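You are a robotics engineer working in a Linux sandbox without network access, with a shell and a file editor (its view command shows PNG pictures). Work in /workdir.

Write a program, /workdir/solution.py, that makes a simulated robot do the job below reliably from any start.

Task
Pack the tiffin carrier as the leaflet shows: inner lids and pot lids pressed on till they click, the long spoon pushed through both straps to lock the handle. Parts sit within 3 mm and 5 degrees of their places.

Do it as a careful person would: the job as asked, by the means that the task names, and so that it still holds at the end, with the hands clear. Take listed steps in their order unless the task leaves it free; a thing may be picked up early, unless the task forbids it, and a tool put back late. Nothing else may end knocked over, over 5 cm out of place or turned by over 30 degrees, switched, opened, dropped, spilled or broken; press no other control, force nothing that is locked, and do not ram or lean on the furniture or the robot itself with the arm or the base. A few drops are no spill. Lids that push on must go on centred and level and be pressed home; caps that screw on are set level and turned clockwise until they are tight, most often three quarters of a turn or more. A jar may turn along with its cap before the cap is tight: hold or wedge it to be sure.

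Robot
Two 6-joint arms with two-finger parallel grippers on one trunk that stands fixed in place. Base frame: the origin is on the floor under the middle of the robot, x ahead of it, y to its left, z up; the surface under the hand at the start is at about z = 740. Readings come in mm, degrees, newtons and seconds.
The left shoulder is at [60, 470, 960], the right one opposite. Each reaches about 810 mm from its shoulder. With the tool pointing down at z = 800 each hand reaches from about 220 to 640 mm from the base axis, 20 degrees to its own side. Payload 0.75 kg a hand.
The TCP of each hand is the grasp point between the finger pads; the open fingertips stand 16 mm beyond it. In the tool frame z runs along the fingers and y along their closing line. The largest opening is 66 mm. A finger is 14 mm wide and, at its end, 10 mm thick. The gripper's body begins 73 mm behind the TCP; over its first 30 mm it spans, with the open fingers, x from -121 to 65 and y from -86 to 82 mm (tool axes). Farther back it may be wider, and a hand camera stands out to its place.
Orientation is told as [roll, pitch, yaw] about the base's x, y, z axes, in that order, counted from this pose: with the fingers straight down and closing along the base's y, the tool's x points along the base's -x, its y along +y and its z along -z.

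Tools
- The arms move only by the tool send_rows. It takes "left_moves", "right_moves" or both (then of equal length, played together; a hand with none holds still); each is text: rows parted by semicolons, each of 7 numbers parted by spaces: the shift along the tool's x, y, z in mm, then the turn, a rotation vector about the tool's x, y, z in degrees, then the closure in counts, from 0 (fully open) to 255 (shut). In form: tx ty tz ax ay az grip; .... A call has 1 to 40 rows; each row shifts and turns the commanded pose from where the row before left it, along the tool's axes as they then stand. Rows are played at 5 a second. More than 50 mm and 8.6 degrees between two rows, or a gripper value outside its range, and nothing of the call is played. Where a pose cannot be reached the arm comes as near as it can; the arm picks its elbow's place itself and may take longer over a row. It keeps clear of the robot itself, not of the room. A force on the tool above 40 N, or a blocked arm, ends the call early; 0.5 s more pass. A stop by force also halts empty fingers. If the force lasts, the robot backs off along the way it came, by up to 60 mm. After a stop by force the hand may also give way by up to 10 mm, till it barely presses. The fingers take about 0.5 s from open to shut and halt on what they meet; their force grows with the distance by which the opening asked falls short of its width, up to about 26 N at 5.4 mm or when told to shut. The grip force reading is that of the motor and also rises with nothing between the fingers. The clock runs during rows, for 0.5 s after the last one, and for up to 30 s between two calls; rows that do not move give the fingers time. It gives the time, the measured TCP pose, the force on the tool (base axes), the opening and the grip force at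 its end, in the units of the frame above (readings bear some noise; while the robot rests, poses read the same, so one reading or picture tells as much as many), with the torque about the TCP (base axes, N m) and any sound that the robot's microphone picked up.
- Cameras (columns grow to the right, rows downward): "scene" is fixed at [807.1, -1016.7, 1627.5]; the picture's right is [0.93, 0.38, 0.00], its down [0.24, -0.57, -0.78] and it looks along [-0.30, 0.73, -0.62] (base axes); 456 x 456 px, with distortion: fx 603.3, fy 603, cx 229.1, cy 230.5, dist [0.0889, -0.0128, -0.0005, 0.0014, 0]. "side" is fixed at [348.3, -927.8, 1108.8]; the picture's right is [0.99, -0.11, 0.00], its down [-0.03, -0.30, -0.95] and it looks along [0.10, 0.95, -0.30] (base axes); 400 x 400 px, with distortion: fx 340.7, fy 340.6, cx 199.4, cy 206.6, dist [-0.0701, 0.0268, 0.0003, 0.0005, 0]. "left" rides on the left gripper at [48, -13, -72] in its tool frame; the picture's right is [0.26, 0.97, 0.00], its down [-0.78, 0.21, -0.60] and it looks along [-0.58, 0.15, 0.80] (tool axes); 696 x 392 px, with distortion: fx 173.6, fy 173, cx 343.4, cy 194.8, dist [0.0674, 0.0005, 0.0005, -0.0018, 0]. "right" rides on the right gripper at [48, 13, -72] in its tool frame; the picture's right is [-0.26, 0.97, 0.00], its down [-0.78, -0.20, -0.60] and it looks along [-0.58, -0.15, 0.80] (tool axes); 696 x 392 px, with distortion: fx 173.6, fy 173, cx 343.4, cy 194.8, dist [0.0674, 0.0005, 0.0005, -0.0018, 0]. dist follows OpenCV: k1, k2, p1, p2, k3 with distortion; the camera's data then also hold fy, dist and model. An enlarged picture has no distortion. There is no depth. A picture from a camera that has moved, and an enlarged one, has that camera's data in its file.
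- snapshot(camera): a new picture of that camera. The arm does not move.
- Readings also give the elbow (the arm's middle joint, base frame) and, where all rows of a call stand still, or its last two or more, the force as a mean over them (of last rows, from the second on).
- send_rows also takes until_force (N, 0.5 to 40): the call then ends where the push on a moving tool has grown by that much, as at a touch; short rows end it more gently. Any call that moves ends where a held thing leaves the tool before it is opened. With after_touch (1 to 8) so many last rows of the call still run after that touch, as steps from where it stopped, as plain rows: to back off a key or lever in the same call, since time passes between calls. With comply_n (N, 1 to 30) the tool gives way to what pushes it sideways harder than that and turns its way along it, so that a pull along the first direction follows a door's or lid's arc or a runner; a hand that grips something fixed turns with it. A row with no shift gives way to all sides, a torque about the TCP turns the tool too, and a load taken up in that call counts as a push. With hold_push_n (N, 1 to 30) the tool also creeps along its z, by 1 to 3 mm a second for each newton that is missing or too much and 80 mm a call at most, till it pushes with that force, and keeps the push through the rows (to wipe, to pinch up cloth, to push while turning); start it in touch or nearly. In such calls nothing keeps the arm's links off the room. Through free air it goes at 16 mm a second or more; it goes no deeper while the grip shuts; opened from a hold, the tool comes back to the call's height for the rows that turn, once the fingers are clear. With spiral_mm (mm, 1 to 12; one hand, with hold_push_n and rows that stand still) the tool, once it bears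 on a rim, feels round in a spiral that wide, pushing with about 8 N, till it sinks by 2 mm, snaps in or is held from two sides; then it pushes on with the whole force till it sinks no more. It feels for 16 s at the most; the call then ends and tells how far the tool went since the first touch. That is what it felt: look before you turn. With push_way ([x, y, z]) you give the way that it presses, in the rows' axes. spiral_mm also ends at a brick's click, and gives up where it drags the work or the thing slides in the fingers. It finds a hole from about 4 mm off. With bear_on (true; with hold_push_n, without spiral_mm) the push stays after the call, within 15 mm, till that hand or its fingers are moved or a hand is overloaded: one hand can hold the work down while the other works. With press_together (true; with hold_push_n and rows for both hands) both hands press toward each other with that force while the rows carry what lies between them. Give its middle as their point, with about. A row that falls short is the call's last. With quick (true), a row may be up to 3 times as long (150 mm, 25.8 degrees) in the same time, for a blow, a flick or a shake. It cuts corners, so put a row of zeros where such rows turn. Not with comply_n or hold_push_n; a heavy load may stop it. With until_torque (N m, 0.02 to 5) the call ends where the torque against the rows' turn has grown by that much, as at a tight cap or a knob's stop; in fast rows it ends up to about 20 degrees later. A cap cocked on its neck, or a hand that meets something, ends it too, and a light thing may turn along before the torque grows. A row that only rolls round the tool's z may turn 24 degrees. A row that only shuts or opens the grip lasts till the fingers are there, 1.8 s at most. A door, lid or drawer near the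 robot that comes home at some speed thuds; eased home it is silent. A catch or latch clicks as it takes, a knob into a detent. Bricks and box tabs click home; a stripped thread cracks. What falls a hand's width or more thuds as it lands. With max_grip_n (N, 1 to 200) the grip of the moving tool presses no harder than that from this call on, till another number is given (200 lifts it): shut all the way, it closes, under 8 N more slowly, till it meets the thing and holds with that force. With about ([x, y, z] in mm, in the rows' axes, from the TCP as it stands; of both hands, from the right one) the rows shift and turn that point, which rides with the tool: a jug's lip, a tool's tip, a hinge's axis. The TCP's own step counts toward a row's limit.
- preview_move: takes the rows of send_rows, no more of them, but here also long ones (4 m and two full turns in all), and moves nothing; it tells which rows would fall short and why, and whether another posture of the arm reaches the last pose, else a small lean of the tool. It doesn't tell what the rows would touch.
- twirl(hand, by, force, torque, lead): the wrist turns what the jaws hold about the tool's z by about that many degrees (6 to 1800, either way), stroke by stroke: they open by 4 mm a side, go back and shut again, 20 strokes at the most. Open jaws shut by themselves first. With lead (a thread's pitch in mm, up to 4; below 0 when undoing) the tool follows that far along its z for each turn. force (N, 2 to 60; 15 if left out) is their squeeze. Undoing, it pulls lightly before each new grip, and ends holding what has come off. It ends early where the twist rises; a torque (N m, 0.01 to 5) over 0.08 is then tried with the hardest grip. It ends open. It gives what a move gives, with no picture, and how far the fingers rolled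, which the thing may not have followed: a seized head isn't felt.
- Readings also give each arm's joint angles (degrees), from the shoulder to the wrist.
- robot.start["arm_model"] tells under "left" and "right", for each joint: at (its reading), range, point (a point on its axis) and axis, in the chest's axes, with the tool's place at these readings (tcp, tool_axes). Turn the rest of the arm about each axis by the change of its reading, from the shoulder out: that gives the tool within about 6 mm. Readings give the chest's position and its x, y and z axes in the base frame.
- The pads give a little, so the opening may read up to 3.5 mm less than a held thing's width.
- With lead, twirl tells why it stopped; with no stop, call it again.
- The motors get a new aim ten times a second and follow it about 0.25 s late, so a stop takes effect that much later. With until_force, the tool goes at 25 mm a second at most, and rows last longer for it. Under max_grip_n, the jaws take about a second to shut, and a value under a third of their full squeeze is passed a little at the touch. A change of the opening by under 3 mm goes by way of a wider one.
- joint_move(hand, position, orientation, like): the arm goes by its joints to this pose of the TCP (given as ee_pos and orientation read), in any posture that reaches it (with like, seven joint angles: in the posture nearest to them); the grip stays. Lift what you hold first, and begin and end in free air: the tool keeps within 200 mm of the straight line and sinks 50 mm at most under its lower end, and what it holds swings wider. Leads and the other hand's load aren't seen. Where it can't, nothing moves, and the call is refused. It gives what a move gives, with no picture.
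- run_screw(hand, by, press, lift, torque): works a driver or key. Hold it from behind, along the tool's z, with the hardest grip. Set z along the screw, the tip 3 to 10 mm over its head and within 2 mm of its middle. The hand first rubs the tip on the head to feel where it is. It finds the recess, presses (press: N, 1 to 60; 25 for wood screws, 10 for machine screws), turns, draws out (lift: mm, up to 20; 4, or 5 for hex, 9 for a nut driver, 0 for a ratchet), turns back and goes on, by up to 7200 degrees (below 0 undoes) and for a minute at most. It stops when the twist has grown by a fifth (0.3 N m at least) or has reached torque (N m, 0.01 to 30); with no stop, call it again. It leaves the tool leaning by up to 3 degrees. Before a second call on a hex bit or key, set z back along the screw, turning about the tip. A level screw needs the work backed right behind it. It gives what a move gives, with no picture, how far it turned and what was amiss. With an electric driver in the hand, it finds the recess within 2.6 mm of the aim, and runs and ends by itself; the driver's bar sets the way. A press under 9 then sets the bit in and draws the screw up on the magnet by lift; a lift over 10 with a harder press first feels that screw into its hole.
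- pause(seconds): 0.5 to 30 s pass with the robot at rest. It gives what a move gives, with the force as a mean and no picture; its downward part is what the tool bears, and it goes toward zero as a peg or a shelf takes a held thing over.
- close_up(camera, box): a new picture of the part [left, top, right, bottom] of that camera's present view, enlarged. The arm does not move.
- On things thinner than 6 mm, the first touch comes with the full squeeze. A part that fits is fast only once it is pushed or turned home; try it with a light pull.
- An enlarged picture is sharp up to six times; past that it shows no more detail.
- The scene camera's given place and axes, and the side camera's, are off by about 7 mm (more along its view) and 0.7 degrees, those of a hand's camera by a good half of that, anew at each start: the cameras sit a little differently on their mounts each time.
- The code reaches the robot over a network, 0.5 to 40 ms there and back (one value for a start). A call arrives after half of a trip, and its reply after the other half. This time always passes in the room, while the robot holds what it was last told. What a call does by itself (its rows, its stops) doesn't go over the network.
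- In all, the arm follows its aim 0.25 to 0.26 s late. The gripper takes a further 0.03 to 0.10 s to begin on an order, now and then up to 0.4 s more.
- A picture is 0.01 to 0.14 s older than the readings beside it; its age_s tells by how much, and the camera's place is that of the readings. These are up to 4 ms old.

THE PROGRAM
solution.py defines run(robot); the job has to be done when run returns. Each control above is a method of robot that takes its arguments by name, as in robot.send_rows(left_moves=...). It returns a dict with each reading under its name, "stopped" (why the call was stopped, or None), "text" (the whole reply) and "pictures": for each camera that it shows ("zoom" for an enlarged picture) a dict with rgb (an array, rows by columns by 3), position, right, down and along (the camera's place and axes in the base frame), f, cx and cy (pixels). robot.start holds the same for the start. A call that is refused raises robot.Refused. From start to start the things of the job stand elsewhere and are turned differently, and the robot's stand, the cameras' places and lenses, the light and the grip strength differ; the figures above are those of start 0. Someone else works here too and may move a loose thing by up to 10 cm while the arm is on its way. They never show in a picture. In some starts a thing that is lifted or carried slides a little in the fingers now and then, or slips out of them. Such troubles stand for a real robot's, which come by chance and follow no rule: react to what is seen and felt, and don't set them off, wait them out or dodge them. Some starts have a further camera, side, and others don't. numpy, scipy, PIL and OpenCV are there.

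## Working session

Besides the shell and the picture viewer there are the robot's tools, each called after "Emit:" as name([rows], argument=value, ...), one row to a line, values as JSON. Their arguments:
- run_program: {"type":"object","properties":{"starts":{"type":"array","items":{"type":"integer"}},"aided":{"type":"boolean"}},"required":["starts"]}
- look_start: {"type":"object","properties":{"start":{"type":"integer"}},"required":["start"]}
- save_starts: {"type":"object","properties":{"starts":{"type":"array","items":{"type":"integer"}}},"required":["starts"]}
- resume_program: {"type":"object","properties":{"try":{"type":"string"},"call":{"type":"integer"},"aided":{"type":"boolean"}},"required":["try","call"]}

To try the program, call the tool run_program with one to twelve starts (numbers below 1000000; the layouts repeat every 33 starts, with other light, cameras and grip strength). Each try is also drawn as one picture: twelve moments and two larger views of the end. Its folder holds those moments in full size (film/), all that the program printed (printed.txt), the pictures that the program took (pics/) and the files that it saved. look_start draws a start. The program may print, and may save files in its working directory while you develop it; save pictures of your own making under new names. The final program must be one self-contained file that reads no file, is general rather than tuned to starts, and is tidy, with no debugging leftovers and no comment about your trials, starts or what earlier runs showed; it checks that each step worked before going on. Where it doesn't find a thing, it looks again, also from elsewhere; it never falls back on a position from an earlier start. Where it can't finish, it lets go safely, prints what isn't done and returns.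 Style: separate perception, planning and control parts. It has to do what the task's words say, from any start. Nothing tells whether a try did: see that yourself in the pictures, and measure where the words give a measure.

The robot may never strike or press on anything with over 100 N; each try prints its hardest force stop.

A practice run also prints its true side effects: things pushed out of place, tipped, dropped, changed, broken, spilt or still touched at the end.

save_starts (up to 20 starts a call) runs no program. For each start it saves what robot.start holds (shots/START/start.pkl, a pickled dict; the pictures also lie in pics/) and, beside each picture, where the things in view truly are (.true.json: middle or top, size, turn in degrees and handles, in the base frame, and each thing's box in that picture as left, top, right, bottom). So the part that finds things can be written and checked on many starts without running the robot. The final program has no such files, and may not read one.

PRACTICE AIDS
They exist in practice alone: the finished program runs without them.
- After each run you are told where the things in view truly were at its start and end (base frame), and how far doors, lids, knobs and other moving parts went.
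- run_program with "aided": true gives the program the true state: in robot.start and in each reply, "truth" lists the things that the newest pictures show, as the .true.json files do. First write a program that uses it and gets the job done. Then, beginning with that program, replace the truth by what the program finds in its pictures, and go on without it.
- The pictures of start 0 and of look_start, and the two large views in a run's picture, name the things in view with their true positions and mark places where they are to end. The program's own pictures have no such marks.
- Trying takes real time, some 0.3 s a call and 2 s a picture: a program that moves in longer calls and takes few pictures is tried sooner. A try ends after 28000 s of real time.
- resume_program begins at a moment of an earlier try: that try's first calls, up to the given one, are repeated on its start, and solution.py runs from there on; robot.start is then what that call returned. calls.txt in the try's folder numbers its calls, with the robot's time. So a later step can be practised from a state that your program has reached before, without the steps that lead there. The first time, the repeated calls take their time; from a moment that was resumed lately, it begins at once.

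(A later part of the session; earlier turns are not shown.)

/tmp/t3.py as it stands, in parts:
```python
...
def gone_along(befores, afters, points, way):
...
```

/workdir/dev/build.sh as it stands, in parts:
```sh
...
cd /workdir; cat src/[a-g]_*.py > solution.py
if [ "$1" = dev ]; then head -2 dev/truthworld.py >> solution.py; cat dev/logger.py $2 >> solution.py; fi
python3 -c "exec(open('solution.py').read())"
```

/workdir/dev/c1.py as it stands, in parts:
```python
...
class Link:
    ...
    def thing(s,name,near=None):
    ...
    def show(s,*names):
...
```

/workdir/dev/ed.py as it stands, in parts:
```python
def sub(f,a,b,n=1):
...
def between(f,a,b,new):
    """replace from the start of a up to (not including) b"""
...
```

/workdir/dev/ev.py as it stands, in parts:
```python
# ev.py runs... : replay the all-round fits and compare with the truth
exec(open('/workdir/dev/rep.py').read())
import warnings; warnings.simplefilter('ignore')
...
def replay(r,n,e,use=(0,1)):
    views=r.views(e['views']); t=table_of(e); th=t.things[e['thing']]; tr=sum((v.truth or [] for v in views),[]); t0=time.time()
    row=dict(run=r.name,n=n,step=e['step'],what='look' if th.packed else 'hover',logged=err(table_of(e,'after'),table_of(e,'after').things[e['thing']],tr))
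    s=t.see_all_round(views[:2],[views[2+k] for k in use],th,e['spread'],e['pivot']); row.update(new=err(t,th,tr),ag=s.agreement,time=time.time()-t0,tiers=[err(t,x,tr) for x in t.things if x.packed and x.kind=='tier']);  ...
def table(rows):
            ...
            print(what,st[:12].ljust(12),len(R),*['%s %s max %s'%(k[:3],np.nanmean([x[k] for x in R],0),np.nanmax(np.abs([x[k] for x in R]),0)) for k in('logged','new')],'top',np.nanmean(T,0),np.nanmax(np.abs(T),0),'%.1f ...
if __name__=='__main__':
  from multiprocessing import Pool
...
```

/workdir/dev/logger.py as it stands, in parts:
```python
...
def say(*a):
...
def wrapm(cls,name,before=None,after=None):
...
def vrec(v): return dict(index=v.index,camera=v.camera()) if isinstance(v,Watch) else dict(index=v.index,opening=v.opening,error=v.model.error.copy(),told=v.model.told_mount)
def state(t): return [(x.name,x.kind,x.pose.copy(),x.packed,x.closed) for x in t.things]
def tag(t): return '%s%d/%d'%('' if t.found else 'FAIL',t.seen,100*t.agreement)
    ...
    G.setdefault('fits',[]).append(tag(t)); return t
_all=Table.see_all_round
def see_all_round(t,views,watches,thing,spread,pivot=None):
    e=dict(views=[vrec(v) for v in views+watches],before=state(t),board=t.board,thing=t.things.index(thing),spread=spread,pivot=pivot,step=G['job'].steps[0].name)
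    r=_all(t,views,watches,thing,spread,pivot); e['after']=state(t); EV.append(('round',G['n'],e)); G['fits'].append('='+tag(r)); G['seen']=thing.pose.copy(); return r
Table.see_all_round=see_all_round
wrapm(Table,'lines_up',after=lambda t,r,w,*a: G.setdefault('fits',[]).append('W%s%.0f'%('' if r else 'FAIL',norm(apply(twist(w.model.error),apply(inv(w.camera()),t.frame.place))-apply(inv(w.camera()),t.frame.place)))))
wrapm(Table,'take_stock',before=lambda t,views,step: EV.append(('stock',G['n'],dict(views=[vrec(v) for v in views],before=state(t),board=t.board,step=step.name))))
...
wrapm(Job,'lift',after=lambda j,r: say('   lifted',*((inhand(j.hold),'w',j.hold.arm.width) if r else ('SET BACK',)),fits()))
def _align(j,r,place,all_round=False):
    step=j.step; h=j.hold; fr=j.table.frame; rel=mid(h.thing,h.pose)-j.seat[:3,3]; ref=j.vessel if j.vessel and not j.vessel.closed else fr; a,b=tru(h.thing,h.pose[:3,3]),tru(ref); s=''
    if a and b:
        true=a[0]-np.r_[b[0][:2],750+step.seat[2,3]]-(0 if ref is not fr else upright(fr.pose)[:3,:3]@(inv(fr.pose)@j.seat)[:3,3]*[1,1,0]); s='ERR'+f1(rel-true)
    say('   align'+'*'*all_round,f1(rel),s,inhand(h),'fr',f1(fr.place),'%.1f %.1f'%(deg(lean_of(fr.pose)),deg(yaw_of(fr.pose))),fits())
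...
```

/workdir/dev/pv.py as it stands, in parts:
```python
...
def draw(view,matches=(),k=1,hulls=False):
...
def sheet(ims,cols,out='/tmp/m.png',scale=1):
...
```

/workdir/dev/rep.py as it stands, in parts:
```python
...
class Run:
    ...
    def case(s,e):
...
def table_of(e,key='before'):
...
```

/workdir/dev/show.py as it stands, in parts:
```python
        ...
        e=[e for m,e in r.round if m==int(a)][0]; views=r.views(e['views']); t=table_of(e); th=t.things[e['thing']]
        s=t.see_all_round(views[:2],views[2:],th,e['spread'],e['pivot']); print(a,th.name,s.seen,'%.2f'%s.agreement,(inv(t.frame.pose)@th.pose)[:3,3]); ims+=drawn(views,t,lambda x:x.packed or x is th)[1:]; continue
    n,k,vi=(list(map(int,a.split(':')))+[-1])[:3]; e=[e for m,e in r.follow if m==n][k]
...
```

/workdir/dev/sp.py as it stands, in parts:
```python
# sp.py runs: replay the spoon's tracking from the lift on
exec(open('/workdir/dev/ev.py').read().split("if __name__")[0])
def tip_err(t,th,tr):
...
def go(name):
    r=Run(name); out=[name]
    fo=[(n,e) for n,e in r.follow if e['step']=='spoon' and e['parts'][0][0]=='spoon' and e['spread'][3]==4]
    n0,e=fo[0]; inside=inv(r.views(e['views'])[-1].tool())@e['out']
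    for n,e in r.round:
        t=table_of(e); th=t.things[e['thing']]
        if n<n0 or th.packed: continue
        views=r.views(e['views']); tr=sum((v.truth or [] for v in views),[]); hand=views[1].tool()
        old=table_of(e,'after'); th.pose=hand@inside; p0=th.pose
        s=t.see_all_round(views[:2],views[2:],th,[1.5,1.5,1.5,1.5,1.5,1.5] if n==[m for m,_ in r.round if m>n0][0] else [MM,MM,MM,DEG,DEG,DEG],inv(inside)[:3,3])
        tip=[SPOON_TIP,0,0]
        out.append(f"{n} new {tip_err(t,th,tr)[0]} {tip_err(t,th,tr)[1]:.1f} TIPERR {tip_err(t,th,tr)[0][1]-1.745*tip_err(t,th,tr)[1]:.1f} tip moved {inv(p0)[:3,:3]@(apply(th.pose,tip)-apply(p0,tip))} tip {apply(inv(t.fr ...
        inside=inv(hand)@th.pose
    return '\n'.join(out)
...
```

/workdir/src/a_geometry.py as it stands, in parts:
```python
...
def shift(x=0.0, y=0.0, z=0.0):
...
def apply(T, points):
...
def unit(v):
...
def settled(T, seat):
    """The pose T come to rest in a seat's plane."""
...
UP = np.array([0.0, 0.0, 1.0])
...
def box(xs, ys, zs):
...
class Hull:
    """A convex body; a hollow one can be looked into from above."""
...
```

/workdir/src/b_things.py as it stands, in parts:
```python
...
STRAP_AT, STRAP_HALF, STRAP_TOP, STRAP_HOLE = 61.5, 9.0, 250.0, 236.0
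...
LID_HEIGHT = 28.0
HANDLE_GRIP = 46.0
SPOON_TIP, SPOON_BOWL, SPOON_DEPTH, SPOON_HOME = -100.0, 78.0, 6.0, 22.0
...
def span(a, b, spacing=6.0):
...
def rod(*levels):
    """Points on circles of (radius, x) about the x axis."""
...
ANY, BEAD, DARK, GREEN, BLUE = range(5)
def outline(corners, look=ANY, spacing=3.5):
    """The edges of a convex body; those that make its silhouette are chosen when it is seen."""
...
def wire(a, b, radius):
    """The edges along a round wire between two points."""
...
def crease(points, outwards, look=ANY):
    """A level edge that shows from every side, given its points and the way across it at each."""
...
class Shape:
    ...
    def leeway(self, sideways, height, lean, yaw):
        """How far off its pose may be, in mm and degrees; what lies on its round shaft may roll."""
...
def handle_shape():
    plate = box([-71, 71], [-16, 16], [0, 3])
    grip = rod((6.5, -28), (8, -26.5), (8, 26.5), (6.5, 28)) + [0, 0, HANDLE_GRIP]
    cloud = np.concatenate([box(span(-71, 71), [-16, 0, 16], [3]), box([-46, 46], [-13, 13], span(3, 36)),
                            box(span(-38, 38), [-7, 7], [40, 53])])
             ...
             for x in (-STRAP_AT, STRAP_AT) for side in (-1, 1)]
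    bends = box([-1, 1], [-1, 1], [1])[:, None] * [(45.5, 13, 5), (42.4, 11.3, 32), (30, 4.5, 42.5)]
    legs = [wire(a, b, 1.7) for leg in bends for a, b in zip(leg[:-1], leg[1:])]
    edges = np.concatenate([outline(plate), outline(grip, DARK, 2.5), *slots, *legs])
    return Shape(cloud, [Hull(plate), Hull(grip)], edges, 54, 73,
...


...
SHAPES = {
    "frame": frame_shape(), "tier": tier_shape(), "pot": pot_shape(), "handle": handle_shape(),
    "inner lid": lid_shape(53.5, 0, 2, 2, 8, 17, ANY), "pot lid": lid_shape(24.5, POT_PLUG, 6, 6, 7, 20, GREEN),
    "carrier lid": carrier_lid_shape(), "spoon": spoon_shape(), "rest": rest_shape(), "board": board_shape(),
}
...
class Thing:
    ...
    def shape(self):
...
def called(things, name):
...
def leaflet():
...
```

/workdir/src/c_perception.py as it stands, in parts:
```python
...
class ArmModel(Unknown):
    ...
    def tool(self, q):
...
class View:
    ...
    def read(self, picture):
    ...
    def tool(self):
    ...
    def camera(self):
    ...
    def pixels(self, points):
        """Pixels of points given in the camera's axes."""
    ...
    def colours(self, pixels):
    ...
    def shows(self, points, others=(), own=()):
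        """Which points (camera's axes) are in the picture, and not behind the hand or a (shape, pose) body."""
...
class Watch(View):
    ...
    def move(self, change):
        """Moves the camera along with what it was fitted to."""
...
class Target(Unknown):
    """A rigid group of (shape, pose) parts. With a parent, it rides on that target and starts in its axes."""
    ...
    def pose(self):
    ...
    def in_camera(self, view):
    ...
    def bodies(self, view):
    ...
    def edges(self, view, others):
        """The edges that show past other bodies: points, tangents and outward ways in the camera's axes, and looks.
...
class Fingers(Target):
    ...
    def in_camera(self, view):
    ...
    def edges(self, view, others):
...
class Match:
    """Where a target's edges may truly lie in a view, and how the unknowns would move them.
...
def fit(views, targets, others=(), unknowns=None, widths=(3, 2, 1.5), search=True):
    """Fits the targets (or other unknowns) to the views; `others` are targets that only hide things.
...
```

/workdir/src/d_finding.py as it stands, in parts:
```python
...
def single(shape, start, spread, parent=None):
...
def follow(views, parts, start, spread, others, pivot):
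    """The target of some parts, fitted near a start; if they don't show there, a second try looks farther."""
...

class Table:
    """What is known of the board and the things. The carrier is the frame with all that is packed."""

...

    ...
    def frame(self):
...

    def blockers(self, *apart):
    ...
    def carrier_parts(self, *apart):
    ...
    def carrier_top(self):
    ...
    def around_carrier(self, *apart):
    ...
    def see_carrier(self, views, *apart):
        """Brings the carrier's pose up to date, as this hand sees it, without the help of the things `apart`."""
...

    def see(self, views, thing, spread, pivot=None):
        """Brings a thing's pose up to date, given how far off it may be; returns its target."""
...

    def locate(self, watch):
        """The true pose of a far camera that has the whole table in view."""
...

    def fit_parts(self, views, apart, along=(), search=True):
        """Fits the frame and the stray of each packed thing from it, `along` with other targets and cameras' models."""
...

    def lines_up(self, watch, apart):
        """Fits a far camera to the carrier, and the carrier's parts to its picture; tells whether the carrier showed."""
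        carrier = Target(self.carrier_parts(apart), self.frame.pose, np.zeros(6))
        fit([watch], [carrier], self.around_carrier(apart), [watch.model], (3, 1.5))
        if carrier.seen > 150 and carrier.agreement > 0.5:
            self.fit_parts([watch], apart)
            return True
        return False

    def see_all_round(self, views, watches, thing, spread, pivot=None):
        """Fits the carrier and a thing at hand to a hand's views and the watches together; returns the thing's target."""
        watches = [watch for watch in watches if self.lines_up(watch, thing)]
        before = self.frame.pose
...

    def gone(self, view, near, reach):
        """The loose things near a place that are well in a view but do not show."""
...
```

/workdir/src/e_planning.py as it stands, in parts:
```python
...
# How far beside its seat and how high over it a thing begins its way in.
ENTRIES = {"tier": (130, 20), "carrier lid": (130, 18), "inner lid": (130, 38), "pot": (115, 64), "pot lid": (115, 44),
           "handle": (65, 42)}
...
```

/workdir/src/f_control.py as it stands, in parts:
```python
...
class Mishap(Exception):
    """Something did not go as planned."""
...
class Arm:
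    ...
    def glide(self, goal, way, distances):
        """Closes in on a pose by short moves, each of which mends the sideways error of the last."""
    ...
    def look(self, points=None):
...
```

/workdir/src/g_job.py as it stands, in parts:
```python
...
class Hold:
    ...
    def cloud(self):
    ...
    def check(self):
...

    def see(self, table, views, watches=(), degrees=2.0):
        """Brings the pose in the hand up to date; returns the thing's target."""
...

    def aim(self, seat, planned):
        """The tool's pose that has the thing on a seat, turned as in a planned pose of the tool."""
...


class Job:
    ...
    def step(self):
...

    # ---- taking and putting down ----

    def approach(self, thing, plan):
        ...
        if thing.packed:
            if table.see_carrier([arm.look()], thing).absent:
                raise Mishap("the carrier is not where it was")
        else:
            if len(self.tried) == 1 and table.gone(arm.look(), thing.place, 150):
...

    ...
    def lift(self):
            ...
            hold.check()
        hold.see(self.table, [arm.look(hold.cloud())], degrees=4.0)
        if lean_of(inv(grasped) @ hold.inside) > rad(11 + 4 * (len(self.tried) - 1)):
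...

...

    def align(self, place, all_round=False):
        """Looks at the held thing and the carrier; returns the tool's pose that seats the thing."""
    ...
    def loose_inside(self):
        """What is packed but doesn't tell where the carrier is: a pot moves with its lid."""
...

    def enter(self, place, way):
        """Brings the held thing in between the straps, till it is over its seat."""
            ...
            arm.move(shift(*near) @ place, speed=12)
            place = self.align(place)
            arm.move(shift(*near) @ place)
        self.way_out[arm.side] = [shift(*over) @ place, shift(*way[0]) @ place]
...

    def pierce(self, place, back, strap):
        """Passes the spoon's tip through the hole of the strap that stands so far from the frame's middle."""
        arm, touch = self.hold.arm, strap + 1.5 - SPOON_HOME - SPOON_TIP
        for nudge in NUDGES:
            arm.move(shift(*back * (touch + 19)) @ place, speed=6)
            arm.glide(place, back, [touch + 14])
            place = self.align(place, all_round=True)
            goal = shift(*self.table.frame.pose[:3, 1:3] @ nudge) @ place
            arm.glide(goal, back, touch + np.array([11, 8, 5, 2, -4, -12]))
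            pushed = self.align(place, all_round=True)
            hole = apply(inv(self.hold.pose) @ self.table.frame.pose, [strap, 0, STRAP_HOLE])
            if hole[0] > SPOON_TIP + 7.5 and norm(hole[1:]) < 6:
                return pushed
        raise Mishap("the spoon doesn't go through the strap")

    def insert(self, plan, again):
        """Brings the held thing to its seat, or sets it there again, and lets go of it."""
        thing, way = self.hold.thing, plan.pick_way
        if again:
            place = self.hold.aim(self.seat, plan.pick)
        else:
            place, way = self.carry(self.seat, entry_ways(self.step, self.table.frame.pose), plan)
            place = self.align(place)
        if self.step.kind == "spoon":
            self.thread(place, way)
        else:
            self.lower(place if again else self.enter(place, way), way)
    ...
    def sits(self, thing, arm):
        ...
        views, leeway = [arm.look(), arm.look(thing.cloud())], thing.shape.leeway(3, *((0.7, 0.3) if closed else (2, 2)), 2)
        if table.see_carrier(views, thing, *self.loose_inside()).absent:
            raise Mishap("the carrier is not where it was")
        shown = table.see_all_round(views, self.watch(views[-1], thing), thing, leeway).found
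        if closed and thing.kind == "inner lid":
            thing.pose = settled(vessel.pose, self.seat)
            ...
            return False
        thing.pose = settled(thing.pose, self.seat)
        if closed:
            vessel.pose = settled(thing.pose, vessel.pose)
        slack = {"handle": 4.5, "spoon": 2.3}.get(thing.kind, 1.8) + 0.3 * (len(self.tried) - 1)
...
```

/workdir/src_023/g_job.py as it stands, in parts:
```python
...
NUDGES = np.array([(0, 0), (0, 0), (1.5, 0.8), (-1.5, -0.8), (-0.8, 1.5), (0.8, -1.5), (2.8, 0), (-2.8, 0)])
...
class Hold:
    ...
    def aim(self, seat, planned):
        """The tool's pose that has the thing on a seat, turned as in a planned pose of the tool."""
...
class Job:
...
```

```bash
cd /workdir; cat dev/ed.py; cat > /tmp/e1.py <<'E'
exec(open('/workdir/dev/ed.py').read())
sub('e','''ENTRIES = {"tier": (130, 20), "carrier lid": (130, 18),''','''ENTRIES = {"tier": (130, 30), "carrier lid": (130, 28),''')
between('d','''    def see(self, views, thing, spread, pivot=None):''','''    def locate(self''','''    def see(self, views, thing, spread, pivot=None, watches=()):
        """Brings a thing's pose up to date, given how far off it may be; returns its target.

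        With watches, the thing is at the carrier, and that is fitted along with it.
        """
        views, pivot = [*views, *watches], thing.shape.height * UP / 2 if pivot is None else pivot
        target = follow(views, [(thing.shape, np.eye(4))], thing.pose, spread, self.blockers(thing), pivot)
        if target.found and watches:
            self.fit_parts(views, thing, [target, *(watch.model for watch in watches)], search=False)
        if target.found:
            thing.pose = target.pose()
        return target

''')
between('d','''    def lines_up(self''','''    def gone(self''','''    def lines_up(self, watch, apart):
        """Fits a far camera to the carrier, and the carrier's parts to its picture; tells whether the carrier showed in its place."""
        carrier = Target(self.carrier_parts(apart), self.frame.pose, np.zeros(6))
        expected = apply(carrier.in_camera(watch), self.carrier_top())
        fit([watch], [carrier], self.around_carrier(apart), [watch.model], (3, 1.5))
        off = norm(np.cross(apply(carrier.in_camera(watch), self.carrier_top()), unit(expected)))
        if carrier.seen > 150 and carrier.agreement > 0.5 and off < 11:
            self.fit_parts([watch], apart)
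            return True
        return False

''')
sub('d','''class Table:
''','''def gone_along(befores, afters, points, way):
    """How far some points have gone along a way between two sets of pictures from cameras at rest."""
    distances = np.arange(0, 15, 0.5)
    points, unlike = (points[:, None] + box(*[[-1, 1]] * 3)).reshape(-1, 3), np.zeros(len(distances))
    for pair in zip(befores, afters):
        shown = points[np.all([view.shows(apply(inv(view.camera()), points)) for view in pair], axis=0)]
        if len(shown):
            then, now = (view.colours(view.pixels(apply(inv(view.camera()), shown + np.outer(d, way)[:, None])))[..., 0]
                         for view, d in zip(pair, ([0], distances)))
            unlike += np.minimum(np.abs(now - then), 20).sum(1)
    return distances[unlike.argmin()]


class Table:
''')
between('g','''    def see(self, table, views, watches''','''    def aim(self''','''    def see(self, table, views, watches=(), play=1.0):
        """Brings the pose in the hand up to date; `play` tells how much it may have changed."""
        hand, spread = views[-1].tool(), np.repeat([1.5 * min(play, 1), 2 * play], 3)
        self.thing.pose = hand @ self.inside
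        table.see(views, self.thing, spread, inv(self.inside)[:3, 3], watches)
        self.inside = inv(hand) @ self.thing.pose

''')
sub('g','''degrees=4.0)''','''play=2)''')
sub('g','''    # ---- taking and putting down ----
''','''    def sight_carrier(self, views, thing, all_round=False):
        """Brings the carrier's pose up to date without the help of a thing at hand, or of a pot that moves with it.

        Returns the watches that show the carrier, if they are asked for or the hand's own views fail.
        """
        table, apart = self.table, [thing, *[self.vessel] * (thing.kind == "pot lid")]
        if not all_round and not table.see_carrier(views, *apart).absent:
            return []
        watches = [watch for watch in self.watch(views[-1], thing) if table.lines_up(watch, thing)]
        before = table.frame.pose
        if table.see_carrier(views, *apart).absent and not watches:
            raise Mishap("the carrier is not where it was")
        for watch in watches:
            watch.move(table.frame.pose @ inv(before))
        return watches

    # ---- taking and putting down ----
''')
sub('g','''            if table.see_carrier([arm.look()], thing).absent:
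                raise Mishap("the carrier is not where it was")
''','''            self.sight_carrier([arm.look()], thing)
''')
between('g','''    def align(self''','''    def enter(self''','''    def align(self, place, all_round=False, play=1.0):
        """Looks at the held thing and the carrier; returns the tool's pose that seats the thing."""
        hold, arm, table, vessel = self.hold, self.hold.arm, self.table, self.vessel
        hold.check()
        hold.thing.pose = hold.pose
        views = [arm.look(), arm.look(np.r_[hold.cloud(), apply(self.seat, hold.thing.shape.cloud)])]
        hold.see(table, views, self.sight_carrier(views, hold.thing, all_round), play)
        if vessel and not vessel.closed:
            table.see(views, vessel, vessel.shape.leeway(1.5, 0.3, 0.2, 0))
        return hold.aim(self.seat, place)

''')
between('g','''    def pierce(self''','''    def insert(self''','''    def pierce(self, place, back, strap):
        """Passes the spoon's tip through the hole of the strap that stands so far from the frame's middle.

        Between the straps the shaft shows badly, so there its pose in the hand is only looked at again after a miss.
        """
        arm, touch = self.hold.arm, strap + 1.5 - SPOON_HOME - SPOON_TIP
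        for again, nudge in enumerate(1.5 * NUDGES):
            arm.move(shift(*back * (touch + 20)) @ place, speed=6)
            arm.glide(place, back, [touch + 15])
            place = self.align(place, all_round=True, play=1 if again or strap > 0 else 0)
            if self.slides_in(shift(*self.table.frame.pose[:3, 1:3] @ nudge + back * touch) @ place, back):
                return place
        raise Mishap("the spoon doesn't go through the strap")

    def slides_in(self, touching, back):
        """Moves the spoon on past the pose in which it would touch a strap, unless the carrier gives way or holds it up."""
        arm, spoon, handle = self.hold.arm, self.hold.thing, called(self.table.things, "handle")
        before, marks = self.watch(arm.look(), spoon), apply(handle.pose, handle.shape.edges[:, :3])
        for distances in ((12, 9, 6, 2), (-2, -6), (-11,)):
            arm.glide(touching, back, distances)
            held_up = (arm.pose - touching)[:3, 3] @ back - distances[-1]
            if max(held_up - 1, 0) + gone_along(before, self.watch(arm.look(), spoon), marks, -back) > 2.7:
                return False
        return True

''')
sub('g','''            place = self.align(place)
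        if self.step.kind == "spoon":''','''            place = self.align(place, all_round=self.step.kind == "spoon")
        if self.step.kind == "spoon":''')
sub('g','''        if table.see_carrier(views, thing, *self.loose_inside()).absent:
            raise Mishap("the carrier is not where it was")
        shown = table.see_all_round(views, self.watch(views[-1], thing), thing, leeway).found
''','''        shown = table.see(views, thing, leeway, watches=self.sight_carrier(views, thing, all_round=True)).found
''')
sub('g','''        thing.pose = settled(thing.pose, self.seat)
        if closed:
''','''        if thing.kind != "handle":
            thing.pose = settled(thing.pose, self.seat)
        if closed:
''')
E
python3 /tmp/e1.py; grep -n "loose_inside\|see_all_round" src/*
```

```text
def sub(f,a,b,n=1):
    f={'a':'a_geometry','b':'b_things','c':'c_perception','d':'d_finding','e':'e_planning','f':'f_control','g':'g_job'}.get(f,f)
    f='/workdir/src/%s.py'%f if '/' not in f else '/workdir/'+f
    s=open(f).read(); assert a in s,(f,a); open(f,'w').write(s.replace(a,b,n))
def between(f,a,b,new):
    """replace from the start of a up to (not including) b"""
    f={'a':'a_geometry','b':'b_things','c':'c_perception','d':'d_finding','e':'e_planning','f':'f_control','g':'g_job'}.get(f,f)
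    f='/workdir/src/%s.py'%f if '/' not in f else '/workdir/'+f
    s=open(f).read(); i=s.index(a); j=s.index(b,i+1) if b else len(s); open(f,'w').write(s[:i]+new+s[j:])
```

```bash
cd /workdir; export OMP_NUM_THREADS=1; cat > /tmp/e2.py <<'E'
exec(open('/workdir/dev/ed.py').read())
between('dev/logger.py','_all=Table.see_all_round',"wrapm(Table,'lines_up'",'''def _watch(j,r,view,thing): G['watches']=[vrec(w) for w in r]
wrapm(Job,'watch',after=_watch)
def _sight0(j,views,thing,all_round=False): G.pop('watches',None); G['pend']=dict(views=[vrec(v) for v in views],before=state(j.table),board=j.table.board,thing=j.table.things.index(thing),step=j.step.name)
def _sight(j,r,views,thing,all_round=False):
    if 'watches' in G and len(views)==2: G['pend']['views']+=G['watches']
    else: G.pop('pend')
wrapm(Job,'sight_carrier',before=_sight0,after=_sight)
def _see(t,r,views,thing,spread,pivot=None,watches=()):
    e=G.pop('pend',None)
    if e: e.update(spread=spread,pivot=pivot,after=state(t)); EV.append(('round',G['n'],e)); G['fits'].append('='+tag(r)); G['seen']=thing.pose.copy()
wrapm(Table,'see',after=_see)
_gone=gone_along
def gone_along(*a):
    r=_gone(*a); say('     carrier went',r); return r
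''')
sub('dev/logger.py','def _align(j,r,place,all_round=False):','def _align(j,r,place,all_round=False,play=1):')
open('/workdir/dev/rep.py','a').write('''
def all_round(t,views,watches,th,spread,pivot,step=None):
    j=Job.__new__(Job); j.table=t; j.watch=lambda v,x:watches; j.steps=[s for s in leaflet() if s.name==step] or leaflet()
    return t.see(views,th,spread,pivot,j.sight_carrier(views,th,True))
''')
sub('dev/show.py',"t.see_all_round(views[:2],views[2:],th,e['spread'],e['pivot'])","all_round(t,views[:2],views[2:],th,e['spread'],e['pivot'],e['step'])")
sub('dev/ev.py',"t.see_all_round(views[:2],[views[2+k] for k in use],th,e['spread'],e['pivot'])","all_round(t,views[:2],[views[2+k] for k in use],th,e['spread'],e['pivot'],e['step'])")
sub('dev/sp.py',"t.see_all_round(views","all_round(t,views")
E
python3 /tmp/e2.py; python3 dev/show.py 025_start10 615 639; cp /tmp/m.png /tmp/m1.png;  python3 dev/show.py 025_start4 678 692; python3 -c "
import cv2,numpy as np
cv2.imwrite('/tmp/m.png',np.vstack([cv2.imread('/tmp/m1.png'),cv2.imread('/tmp/m.png')]))"
```

```text
615 handle 472 0.74 [  3.7   0.  259.4]
639 handle 466 0.76 [  3.8   0.1 227.7]
678 handle 421 0.74 [ -4.4  -0.5 261. ]
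692 handle 441 0.79 [ -2.9  -0.4 224.8]
```

View /tmp/m.png

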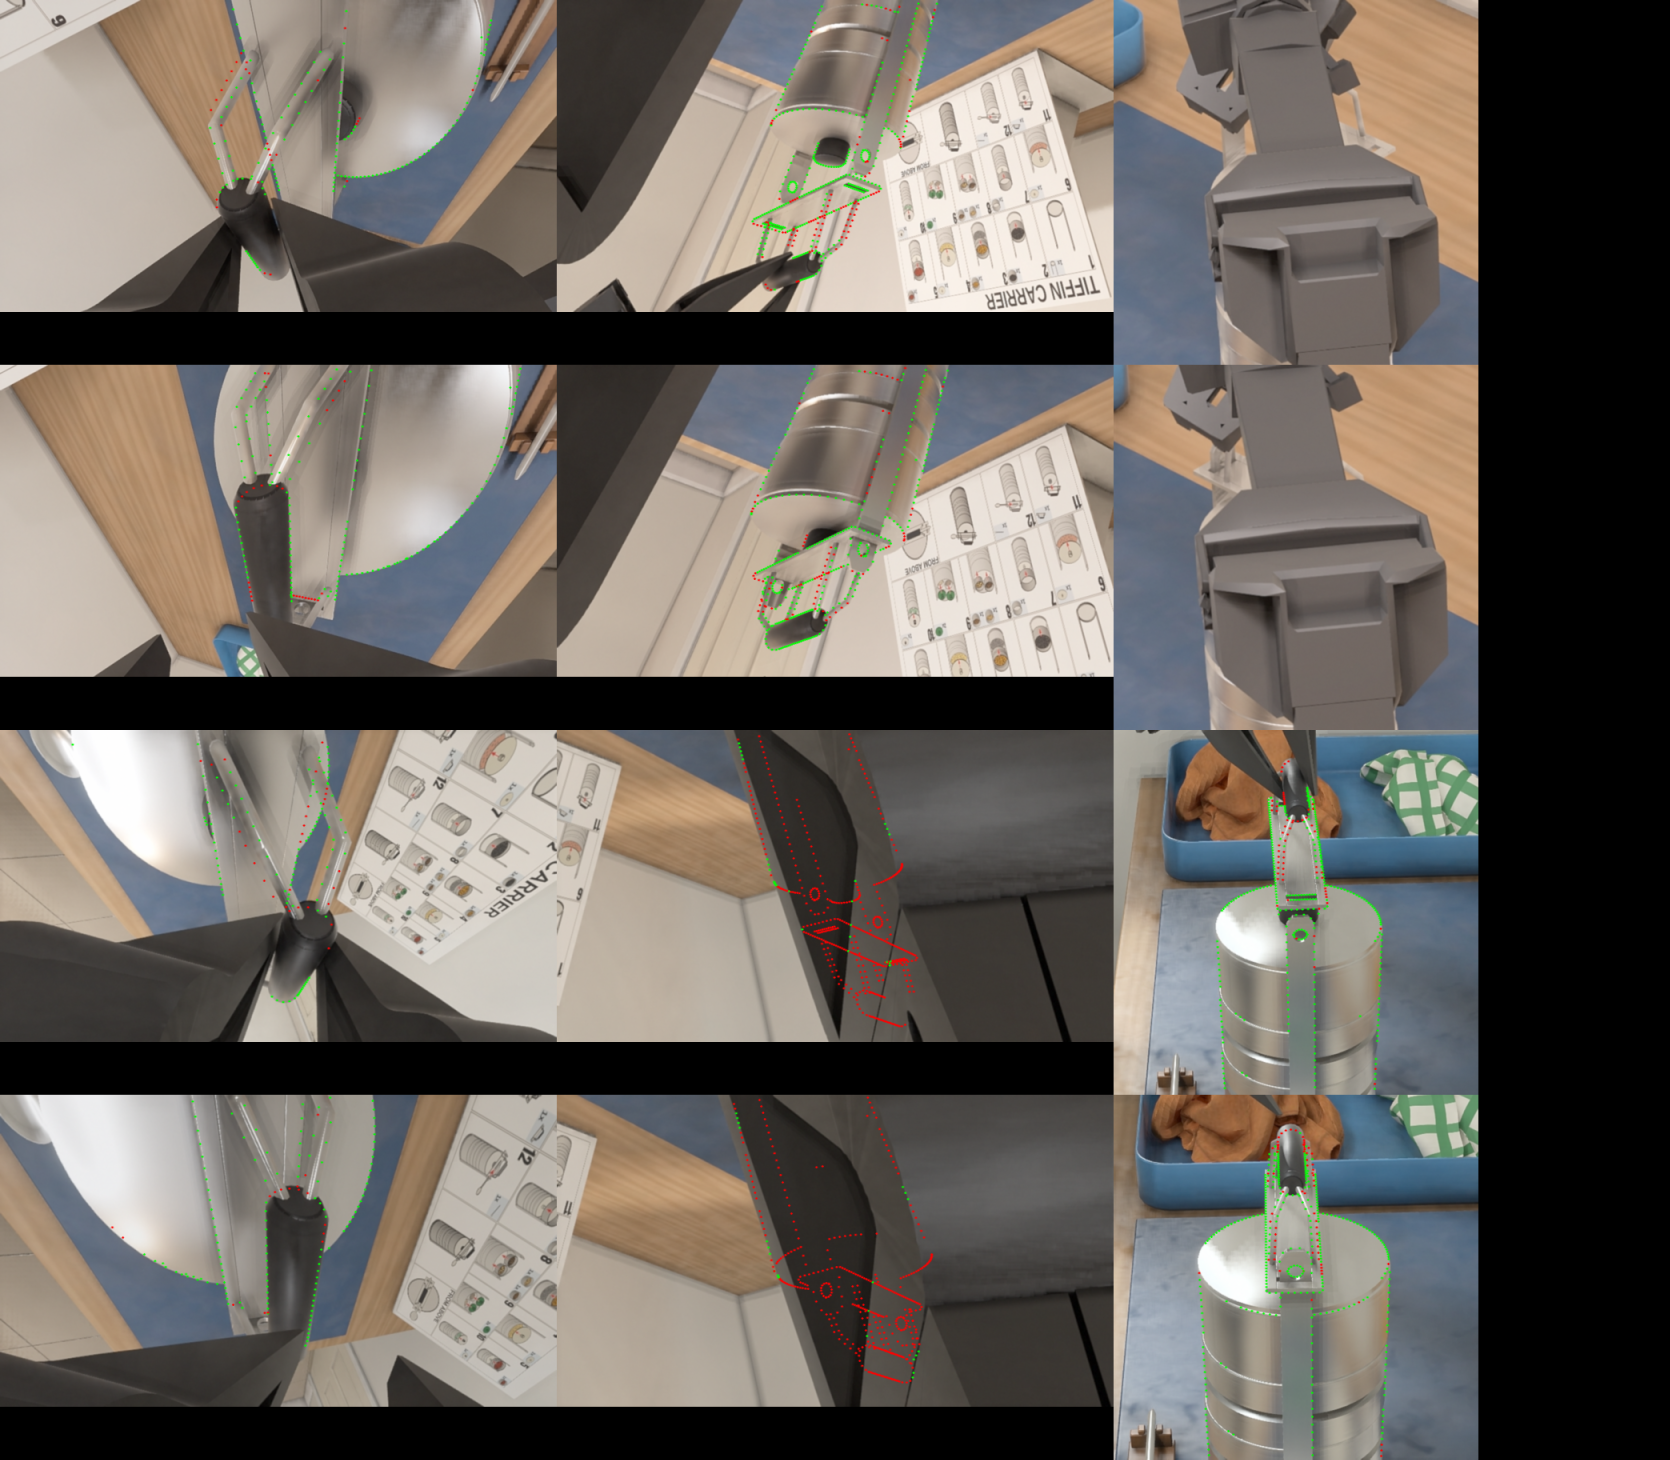

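```bash
cd /workdir; export OMP_NUM_THREADS=1; cat > /tmp/t4.py <<'E'
exec(open('/workdir/dev/rep.py').read())
def handle(p):
    plate = box([-71, 71], [-16, 16], [0, 3])
    g,gz,gr=p[:3]
    grip = rod((gr-1.5, -g), (gr, -g+1.5), (gr, g-1.5), (gr-1.5, g)) + [0, 0, gz]
    slots = [crease(box([x + side * 2.7], span(-9, 9, 2), [3]), np.array([[side, 0, 0]] * 11)) for x in (-STRAP_AT, STRAP_AT) for side in (-1, 1)]
    bends = box([-1, 1], [-1, 1], [1])[:, None] * np.reshape(p[4:],(3,3))
    legs = [wire(a, b, p[3]) for leg in bends for a, b in zip(leg[:-1], leg[1:])]
    return replace(SHAPES['handle'],hulls=[Hull(plate),Hull(grip)],edges=np.concatenate([outline(plate), outline(grip, DARK, 2.5), *slots, *legs]))
p0=np.array([28,46,8,1.7,45.5, 13, 5, 42.4, 11.3, 32,30, 4.5, 42.5])
if __name__=='__main__':
  ims=[]
  for name in ['025_start0','025_start4','025_start10','025_start16']:
    r=Run(name); ev=[e for n,e in r.follow if e['parts'][0][0]=='handle' and len(e['parts'])==1]
    e=ev[1]; views,parts,others=r.case(e)
    t=single(SHAPES['handle'],e['out'],np.zeros(6)); ms=shown(views,t,others); ims+=[draw(v,ms,1) for v in views]
  sheet(ims,2)
E
python3 /tmp/t4.py
```

```text
(no output)
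```

View /tmp/m.png

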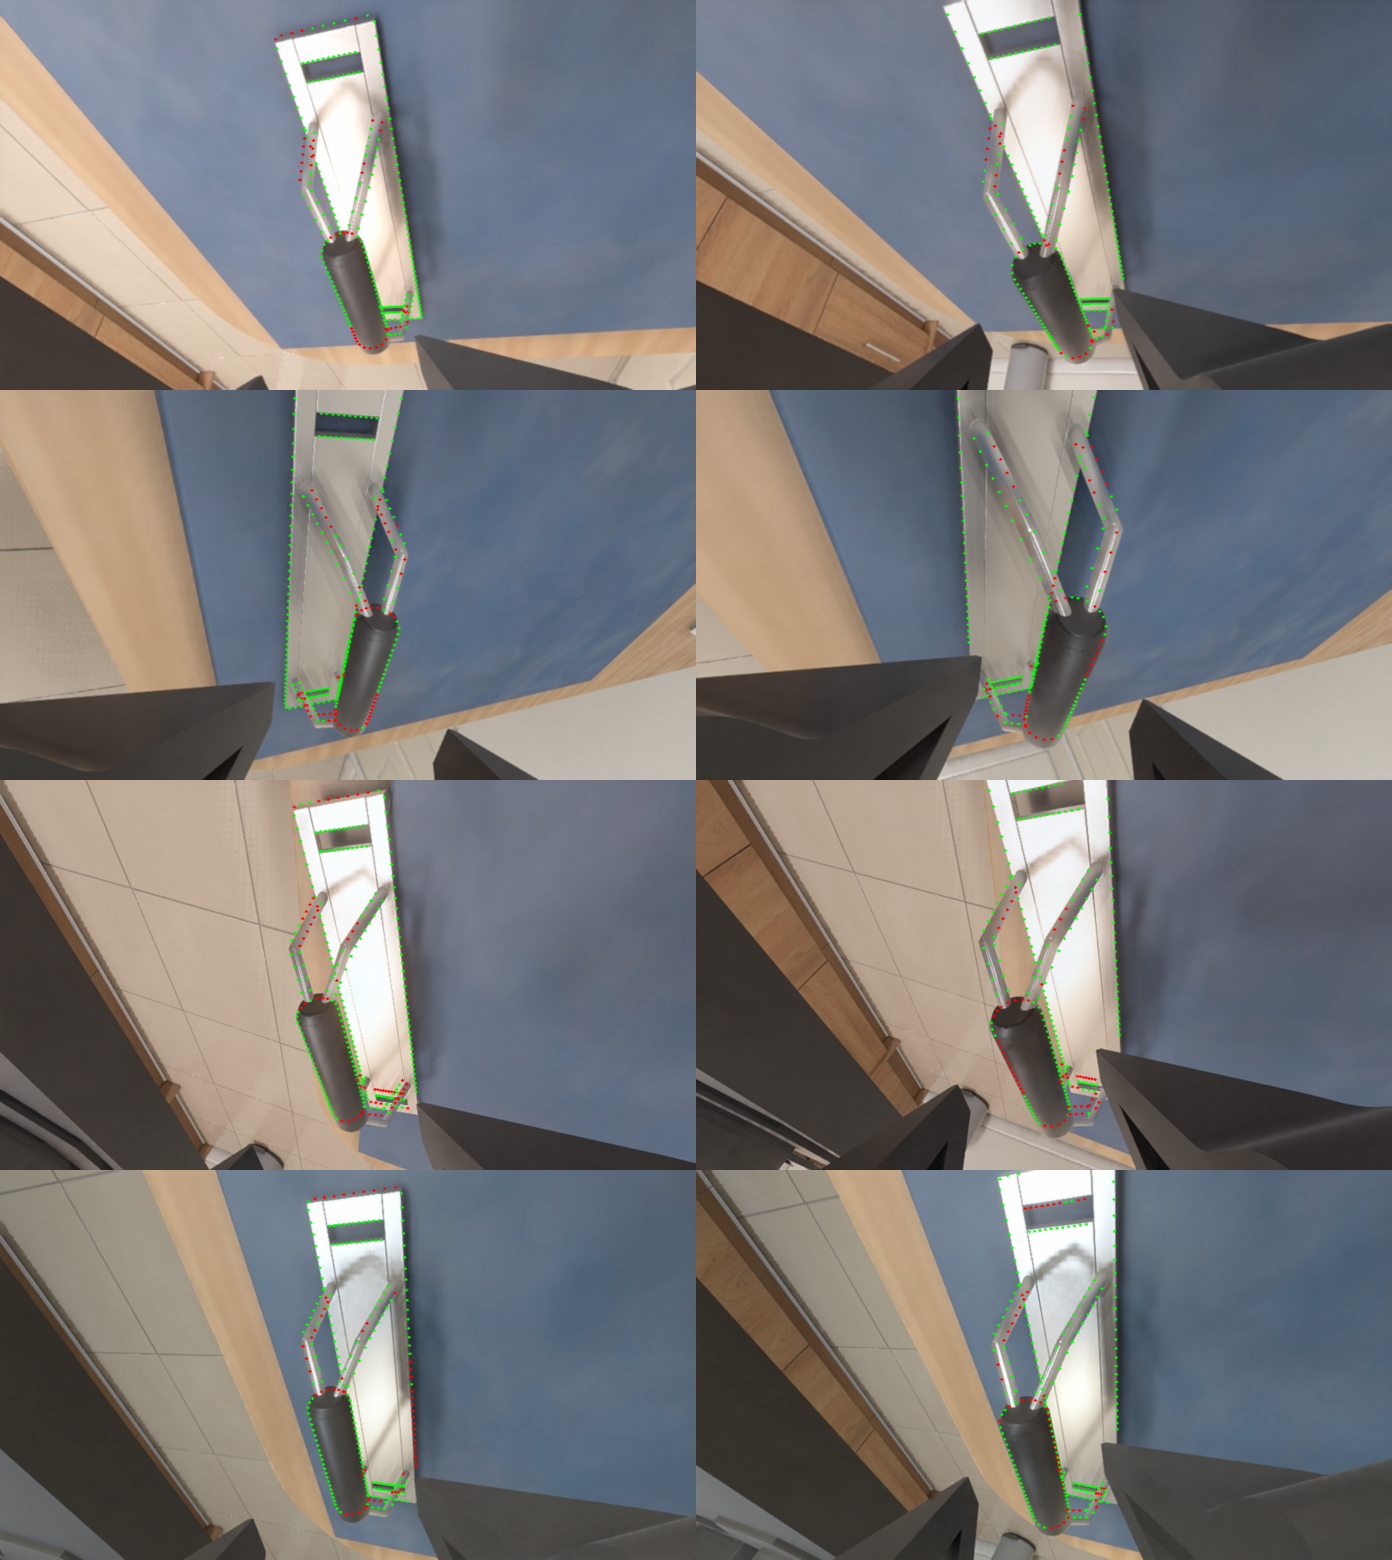

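```bash
cd /workdir; export OMP_NUM_THREADS=1; cat > /tmp/t5.py <<'E'
__name__='x'
exec(open('/tmp/t4.py').read())
S=[]
for name in ['025_start0','025_start4','025_start10','025_start16']:
    r=Run(name); ev=[e for n,e in r.follow if e['parts'][0][0]=='handle' and len(e['parts'])==1]
    e=ev[1]; views,parts,others=r.case(e)
    for v in views: S.append(([v],e['out'],[]))
    for n,e in r.round:
        if e['step'] not in('handle','spoon'): continue
        if e['step']=='spoon' and n>[m for m,x in r.round if x['step']=='spoon'][0]: continue
        V=r.views(e['views']); t=table_of(e,'after'); h=called(t.things,'handle') or t.things[e['thing']]
        for v in V[2:]:
            g=single(h.shape,h.pose,[4,4,4,2,2,2]); fit([v],[g],t.blockers(h))
            if g.seen>150 and g.agreement>.6: S.append(([v],g.pose(),t.blockers(h)))
print(len(S))
# the shape's numbers as unknowns: Gauss-Newton on the pulled peaks
def normal(p,S,width):
    H=np.diag(1/np.array([3,1,.5,.3]+[3,2,2]*3)**2); b=H@(p0-p); sh=handle(p); shs=[handle(p+1e-3*np.eye(len(p))[k]) for k in range(len(p))]; out=[]; ag=[]
    for views,T,others in S:
        g=single(sh,T,[2,2,2,1.5,1.5,1.5]); m=fit(views,[g],others,widths=(width,width,1.5),search=False); out.append((views,g.pose(),others)); ag.append(g.agreement)
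    return out,np.mean(ag)
def score(p):
    sh=handle(p); tot=0
    for views,T,others in S:
        g=single(sh,T,[2,2,2,1.5,1.5,1.5]); fit(views,[g],[],widths=(2.5,),search=False)
        m=Match(views[0],g,[b for o in others for b in o.bodies(views[0])],[g],8)
        tot+=(m.strengths/(1+(m.offsets/1.5)**2)).max(1).mean()
    return tot/len(S)
from multiprocessing import Pool
p=p0.copy(); steps=np.array([1.5,.5,.3,.2]+[1.2,.7,1.5]+[1.2,.7,1.2]+[1.5,.7,1]); best=score(p); print(best)
for rnd in range(4):
  for k in range(len(p)):
    c=[p+s*steps[k]*np.eye(len(p))[k]*(1 if rnd<2 else .5) for s in(1,-1)]
    with Pool(2) as P: sc=P.map(score,c)
    if max(sc)>best: best=max(sc); p=c[int(np.argmax(sc))]
  S,ag=normal(p,S,2.5); best=score(p); print(rnd,round(best,4),round(ag,3),p.round(2).tolist(),flush=True)
E
sed -i "s/^__name__='x'/NM0=__name__; __name__='x'/; s/^S=\[\]/__name__=NM0; S=[]/" /tmp/t5.py; timeout 560 python3 /tmp/t5.py
```

```text
23
0.48003770151181985
0 0.5151 0.797 [29.5, 46.5, 8.0, 1.5, 46.7, 12.3, 6.5, 42.4, 10.6, 32.0, 30.0, 4.5, 43.5]
1 0.5323 0.825 [29.5, 46.5, 8.0, 1.7, 45.5, 11.6, 8.0, 42.4, 10.6, 33.2, 31.5, 3.8, 44.5]
2 0.5524 0.855 [30.25, 46.5, 7.85, 1.8, 45.5, 11.6, 8.75, 43.0, 10.25, 33.8, 31.5, 3.45, 44.5]
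3 0.5608 0.854 [31.0, 46.5, 7.85, 1.9, 45.5, 11.6, 9.5, 43.6, 10.25, 34.4, 30.75, 3.45, 44.5]
```

```bash
cd /workdir; export OMP_NUM_THREADS=1; sed -i 's/^p0=.*/p0=np.array([31.5,46.5,7.85,1.9,45.8,11.8,7,44,10.2,34.6,32,3.5,44.5])/' /tmp/t4.py; sed -i 's/(1 if rnd<2 else .5)/(.7 if rnd<2 else .4)/' /tmp/t5.py; timeout 560 python3 /tmp/t5.py
```

```text
23
0.5507409404902434
0 0.5535 0.843 [31.5, 46.5, 7.85, 1.9, 45.8, 11.8, 8.05, 44.0, 10.2, 33.76, 30.95, 3.5, 44.5]
1 0.5579 0.858 [30.45, 46.5, 7.85, 1.9, 44.96, 11.8, 8.05, 44.0, 10.2, 33.76, 30.95, 3.5, 44.5]
2 0.5618 0.855 [31.05, 46.5, 7.85, 1.9, 45.44, 11.8, 7.45, 44.0, 10.2, 34.24, 30.95, 3.5, 44.1]
3 0.5615 0.856 [31.05, 46.5, 7.85, 1.9, 45.44, 11.8, 8.05, 44.0, 10.2, 34.24, 30.95, 3.5, 44.1]
```

```bash
cd /workdir; export OMP_NUM_THREADS=1; cat > /tmp/e3.py <<'E'
exec(open('/workdir/dev/ed.py').read())
sub('b','HANDLE_GRIP = 46.0','HANDLE_GRIP = 46.5')
sub('b','rod((6.5, -28), (8, -26.5), (8, 26.5), (6.5, 28))','rod((6.4, -31), (7.9, -29.5), (7.9, 29.5), (6.4, 31))')
sub('b','[(45.5, 13, 5), (42.4, 11.3, 32), (30, 4.5, 42.5)]','[(45.5, 11.8, 7), (44, 10.2, 34.2), (31, 3.5, 44.2)]')
sub('b','wire(a, b, 1.7)','wire(a, b, 1.9)')
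E
python3 /tmp/e3.py; python3 dev/ev.py 025_start0 025_start4 025_start10 025_start16
```

```text
hover rice tier    4 log [ 0.2  0.2  0.3 -0.4] max [0.4 0.5 0.6 0.7] new [ 0.2  0.2  0.2 -0.2] max [0.4 0.5 0.7 0.9] top [0. 0.] [0 0] 1.1s
hover dal tier     4 log [-0.   0.   0.7 -0.3] max [0.4 0.5 1.  0.8] new [ 0.   0.   0.8 -0.1] max [0.5 0.3 1.3 0.5] top [0.  0.4] [0.6 0.9] 1.1s
hover dal tier's i 4 log [-0.9  0.1  1.4 -0.3] max [1.7 0.9 2.4 0.7] new [-1.1  0.1  1.4 -0.3] max [1.9 1.  2.4 1.5] top [0.6 0.4] [1.8 0.7] 1.3s
hover rasam tier   4 log [ 0.1  0.   1.1 -0.4] max [0.9 0.6 1.4 0.9] new [ 0.2  0.1  1.2 -0.7] max [1.  0.7 1.5 1. ] top [0.3 0.6] [1.2 1.3] 1.3s
hover rasam tier's 4 log [-0.3 -0.2  1.  -0.4] max [1.2 0.5 1.2 0.9] new [-0.9 -0.7  1.  -0.7] max [1.5 1.  1.2 4. ] top [0.6 0.8] [1.4 1.3] 1.3s
hover empty tier   4 log [-0.  -0.1  0.6 -0.4] max [0.4 0.9 1.2 1.5] new [-0.1  0.1  1.1 -0.2] max [0.6 0.8 2.1 1. ] top [1.2 1. ] [2.3 1.3] 1.1s
hover cashew pot   4 log [-0.5  1.1  0.2  1. ] max [1.2 2.6 1.1 3.5] new [-0.7  0.6  0.4  0.2] max [1.5 2.  1.1 1.4] top [-0.7  0.2] [1.3 1.8] 1.4s
hover spice pot    5 log [-0.1  0.5  0.  -0.2] max [0.6 1.4 0.4 1.2] new [-0.4  0.2  0.1 -0.2] max [0.8 0.5 0.7 1.6] top [-0.7 -0. ] [1.2 0.9] 1.5s
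hover cashew pot's 4 log [-0.6  0.1  1.6 -0.3] max [1.1 0.7 2.  0.9] new [-0.6 -0.1  1.4 -0.4] max [1.3 0.7 2.  0.8] top [-0.5 -0.2] [1.2 0.4] 2.1s
hover spice pot's  6 log [-1.   0.4  1.2 -0.4] max [1.7 1.3 3.6 0.9] new [-1.1  0.2  1.4  0.1] max [1.9 1.5 3.9 0.8] top [-0.6 -0.2] [1.3 0.3] 2.1s
hover carrier lid  4 log [ 0.2  0.5  1.1 -0.4] max [0.6 1.1 2.  0.9] new [ 0.2  0.5  1.2 -0.5] max [0.7 1.  1.9 1.4] top [-0.5  0.2] [1.3 0.3] 2.4s
hover handle       4 log [ 0.2  0.2 -0.2  0.4] max [2.5 1.7 0.6 0.7] new [-0.2  0.1 -0.2  0.5] max [1.8 0.9 0.4 0.8] top [-0.   0.3] [1.2 0.6] 2.9s
hover spoon        24 log [-1.8 -1.6  0.4  1. ] max [11.8 13.1  3.4  8.8] new [-1.6 -1.4  0.5  0.9] max [12.4 11.5  4.   6.5] top [-0.2 -0.2] [3.1 1.4] 3.0s
look rice tier    4 log [-0.2  0.2  0.4 -0.3] max [0.9 0.7 0.7 0.8] new [-0.2  0.3  0.4 -0.3] max [0.9 0.8 0.8 0.9] top [-0.2  0.3] [0.9 0.8] 0.9s
look dal tier     4 log [ 0.   0.5  0.4 -0.4] max [0.3 1.  1.4 0.8] new [ 0.1  0.4  0.5 -0.5] max [0.2 1.  1.7 0.9] top [0.4 0.4] [1.  0.7] 1.1s
look dal tier's i 4 log [-0.4  0.3  0.3 -0.5] max [1.2 1.  0.5 0.9] new [-0.5  0.1  0.3 -0.3] max [1.3 1.4 0.6 1. ] top [0.4 0.7] [1.2 1.3] 1.4s
look rasam tier   4 log [ 0.1  0.7  1.1 -0.5] max [0.8 0.9 1.5 0.7] new [ 0.2  0.7  1.1 -0.7] max [0.8 0.9 1.6 1.1] top [0.3 0.5] [1.3 1.2] 1.3s
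look rasam tier's 4 log [-0.7  0.4  0.5 -0.2] max [1.7 1.1 0.6 0.8] new [-1.3  0.2  0.5 -0.5] max [2.1 1.3 0.6 1.9] top [0.6 0.8] [1.4 1.2] 1.2s
look empty tier   4 log [ 0.2  0.2  1.  -0.6] max [0.4 0.9 1.7 0.9] new [ 0.2  0.2  0.9 -0.3] max [0.5 0.9 1.6 0.5] top [0.2 0.2] [0.5 0.9] 1.6s
look cashew pot   4 log [-0.6  0.5  0.5  0.1] max [0.9 1.1 0.6 1.3] new [-0.8  0.9  0.5  1.1] max [1.4 2.  0.6 3.3] top [-0.7  0.6] [1.3 1.6] 1.5s
look spice pot    6 log [-0.5  0.1  0.6 -0.4] max [0.9 0.7 0.7 1. ] new [-0.6 -0.1  0.6  0. ] max [1.1 0.7 0.7 1. ] top [-0.5 -0.2] [1.4 0.6] 1.9s
look cashew pot's 5 log [-0.4 -0.2  0.5 -0.5] max [1.5 0.4 0.6 0.9] new [-0.3 -0.1  0.5 -0.5] max [1.5 0.5 0.6 0.8] top [-0.3 -0.2] [1.5 0.5] 2.1s
look spice pot's  9 log [-0.5  0.1  0.5 -0.5] max [1.4 0.7 0.6 1. ] new [-0.6  0.1  0.5 -0.5] max [1.8 0.5 0.8 1.6] top [-0.7 -0.1] [1.6 0.3] 2.2s
look carrier lid  4 log [ 0.2  0.3  0.6 -0.6] max [0.7 0.4 1.4 0.9] new [ 0.4  0.4  0.4 -0.9] max [0.9 0.5 1.3 1.2] top [-0.3  0.1] [0.6 0.5] 2.2s
look handle       4 log [-0.1 -0.1 -1.3  0.1] max [3.9 0.9 3.3 0.6] new [-0.9 -0.1 -1.2  0.4] max [3.  1.3 2.  0.6] top [-0.4  0. ] [0.8 0.5] 2.5s
look spoon        5 log [-1.  -1.8  1.7  0.9] max [2.3 4.7 3.2 2.7] new [-0.7 -1.   0.6  0.7] max [2.1 1.5 3.2 1. ] top [-0.7 -0.1] [1.1 0.5] 3.6s
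```

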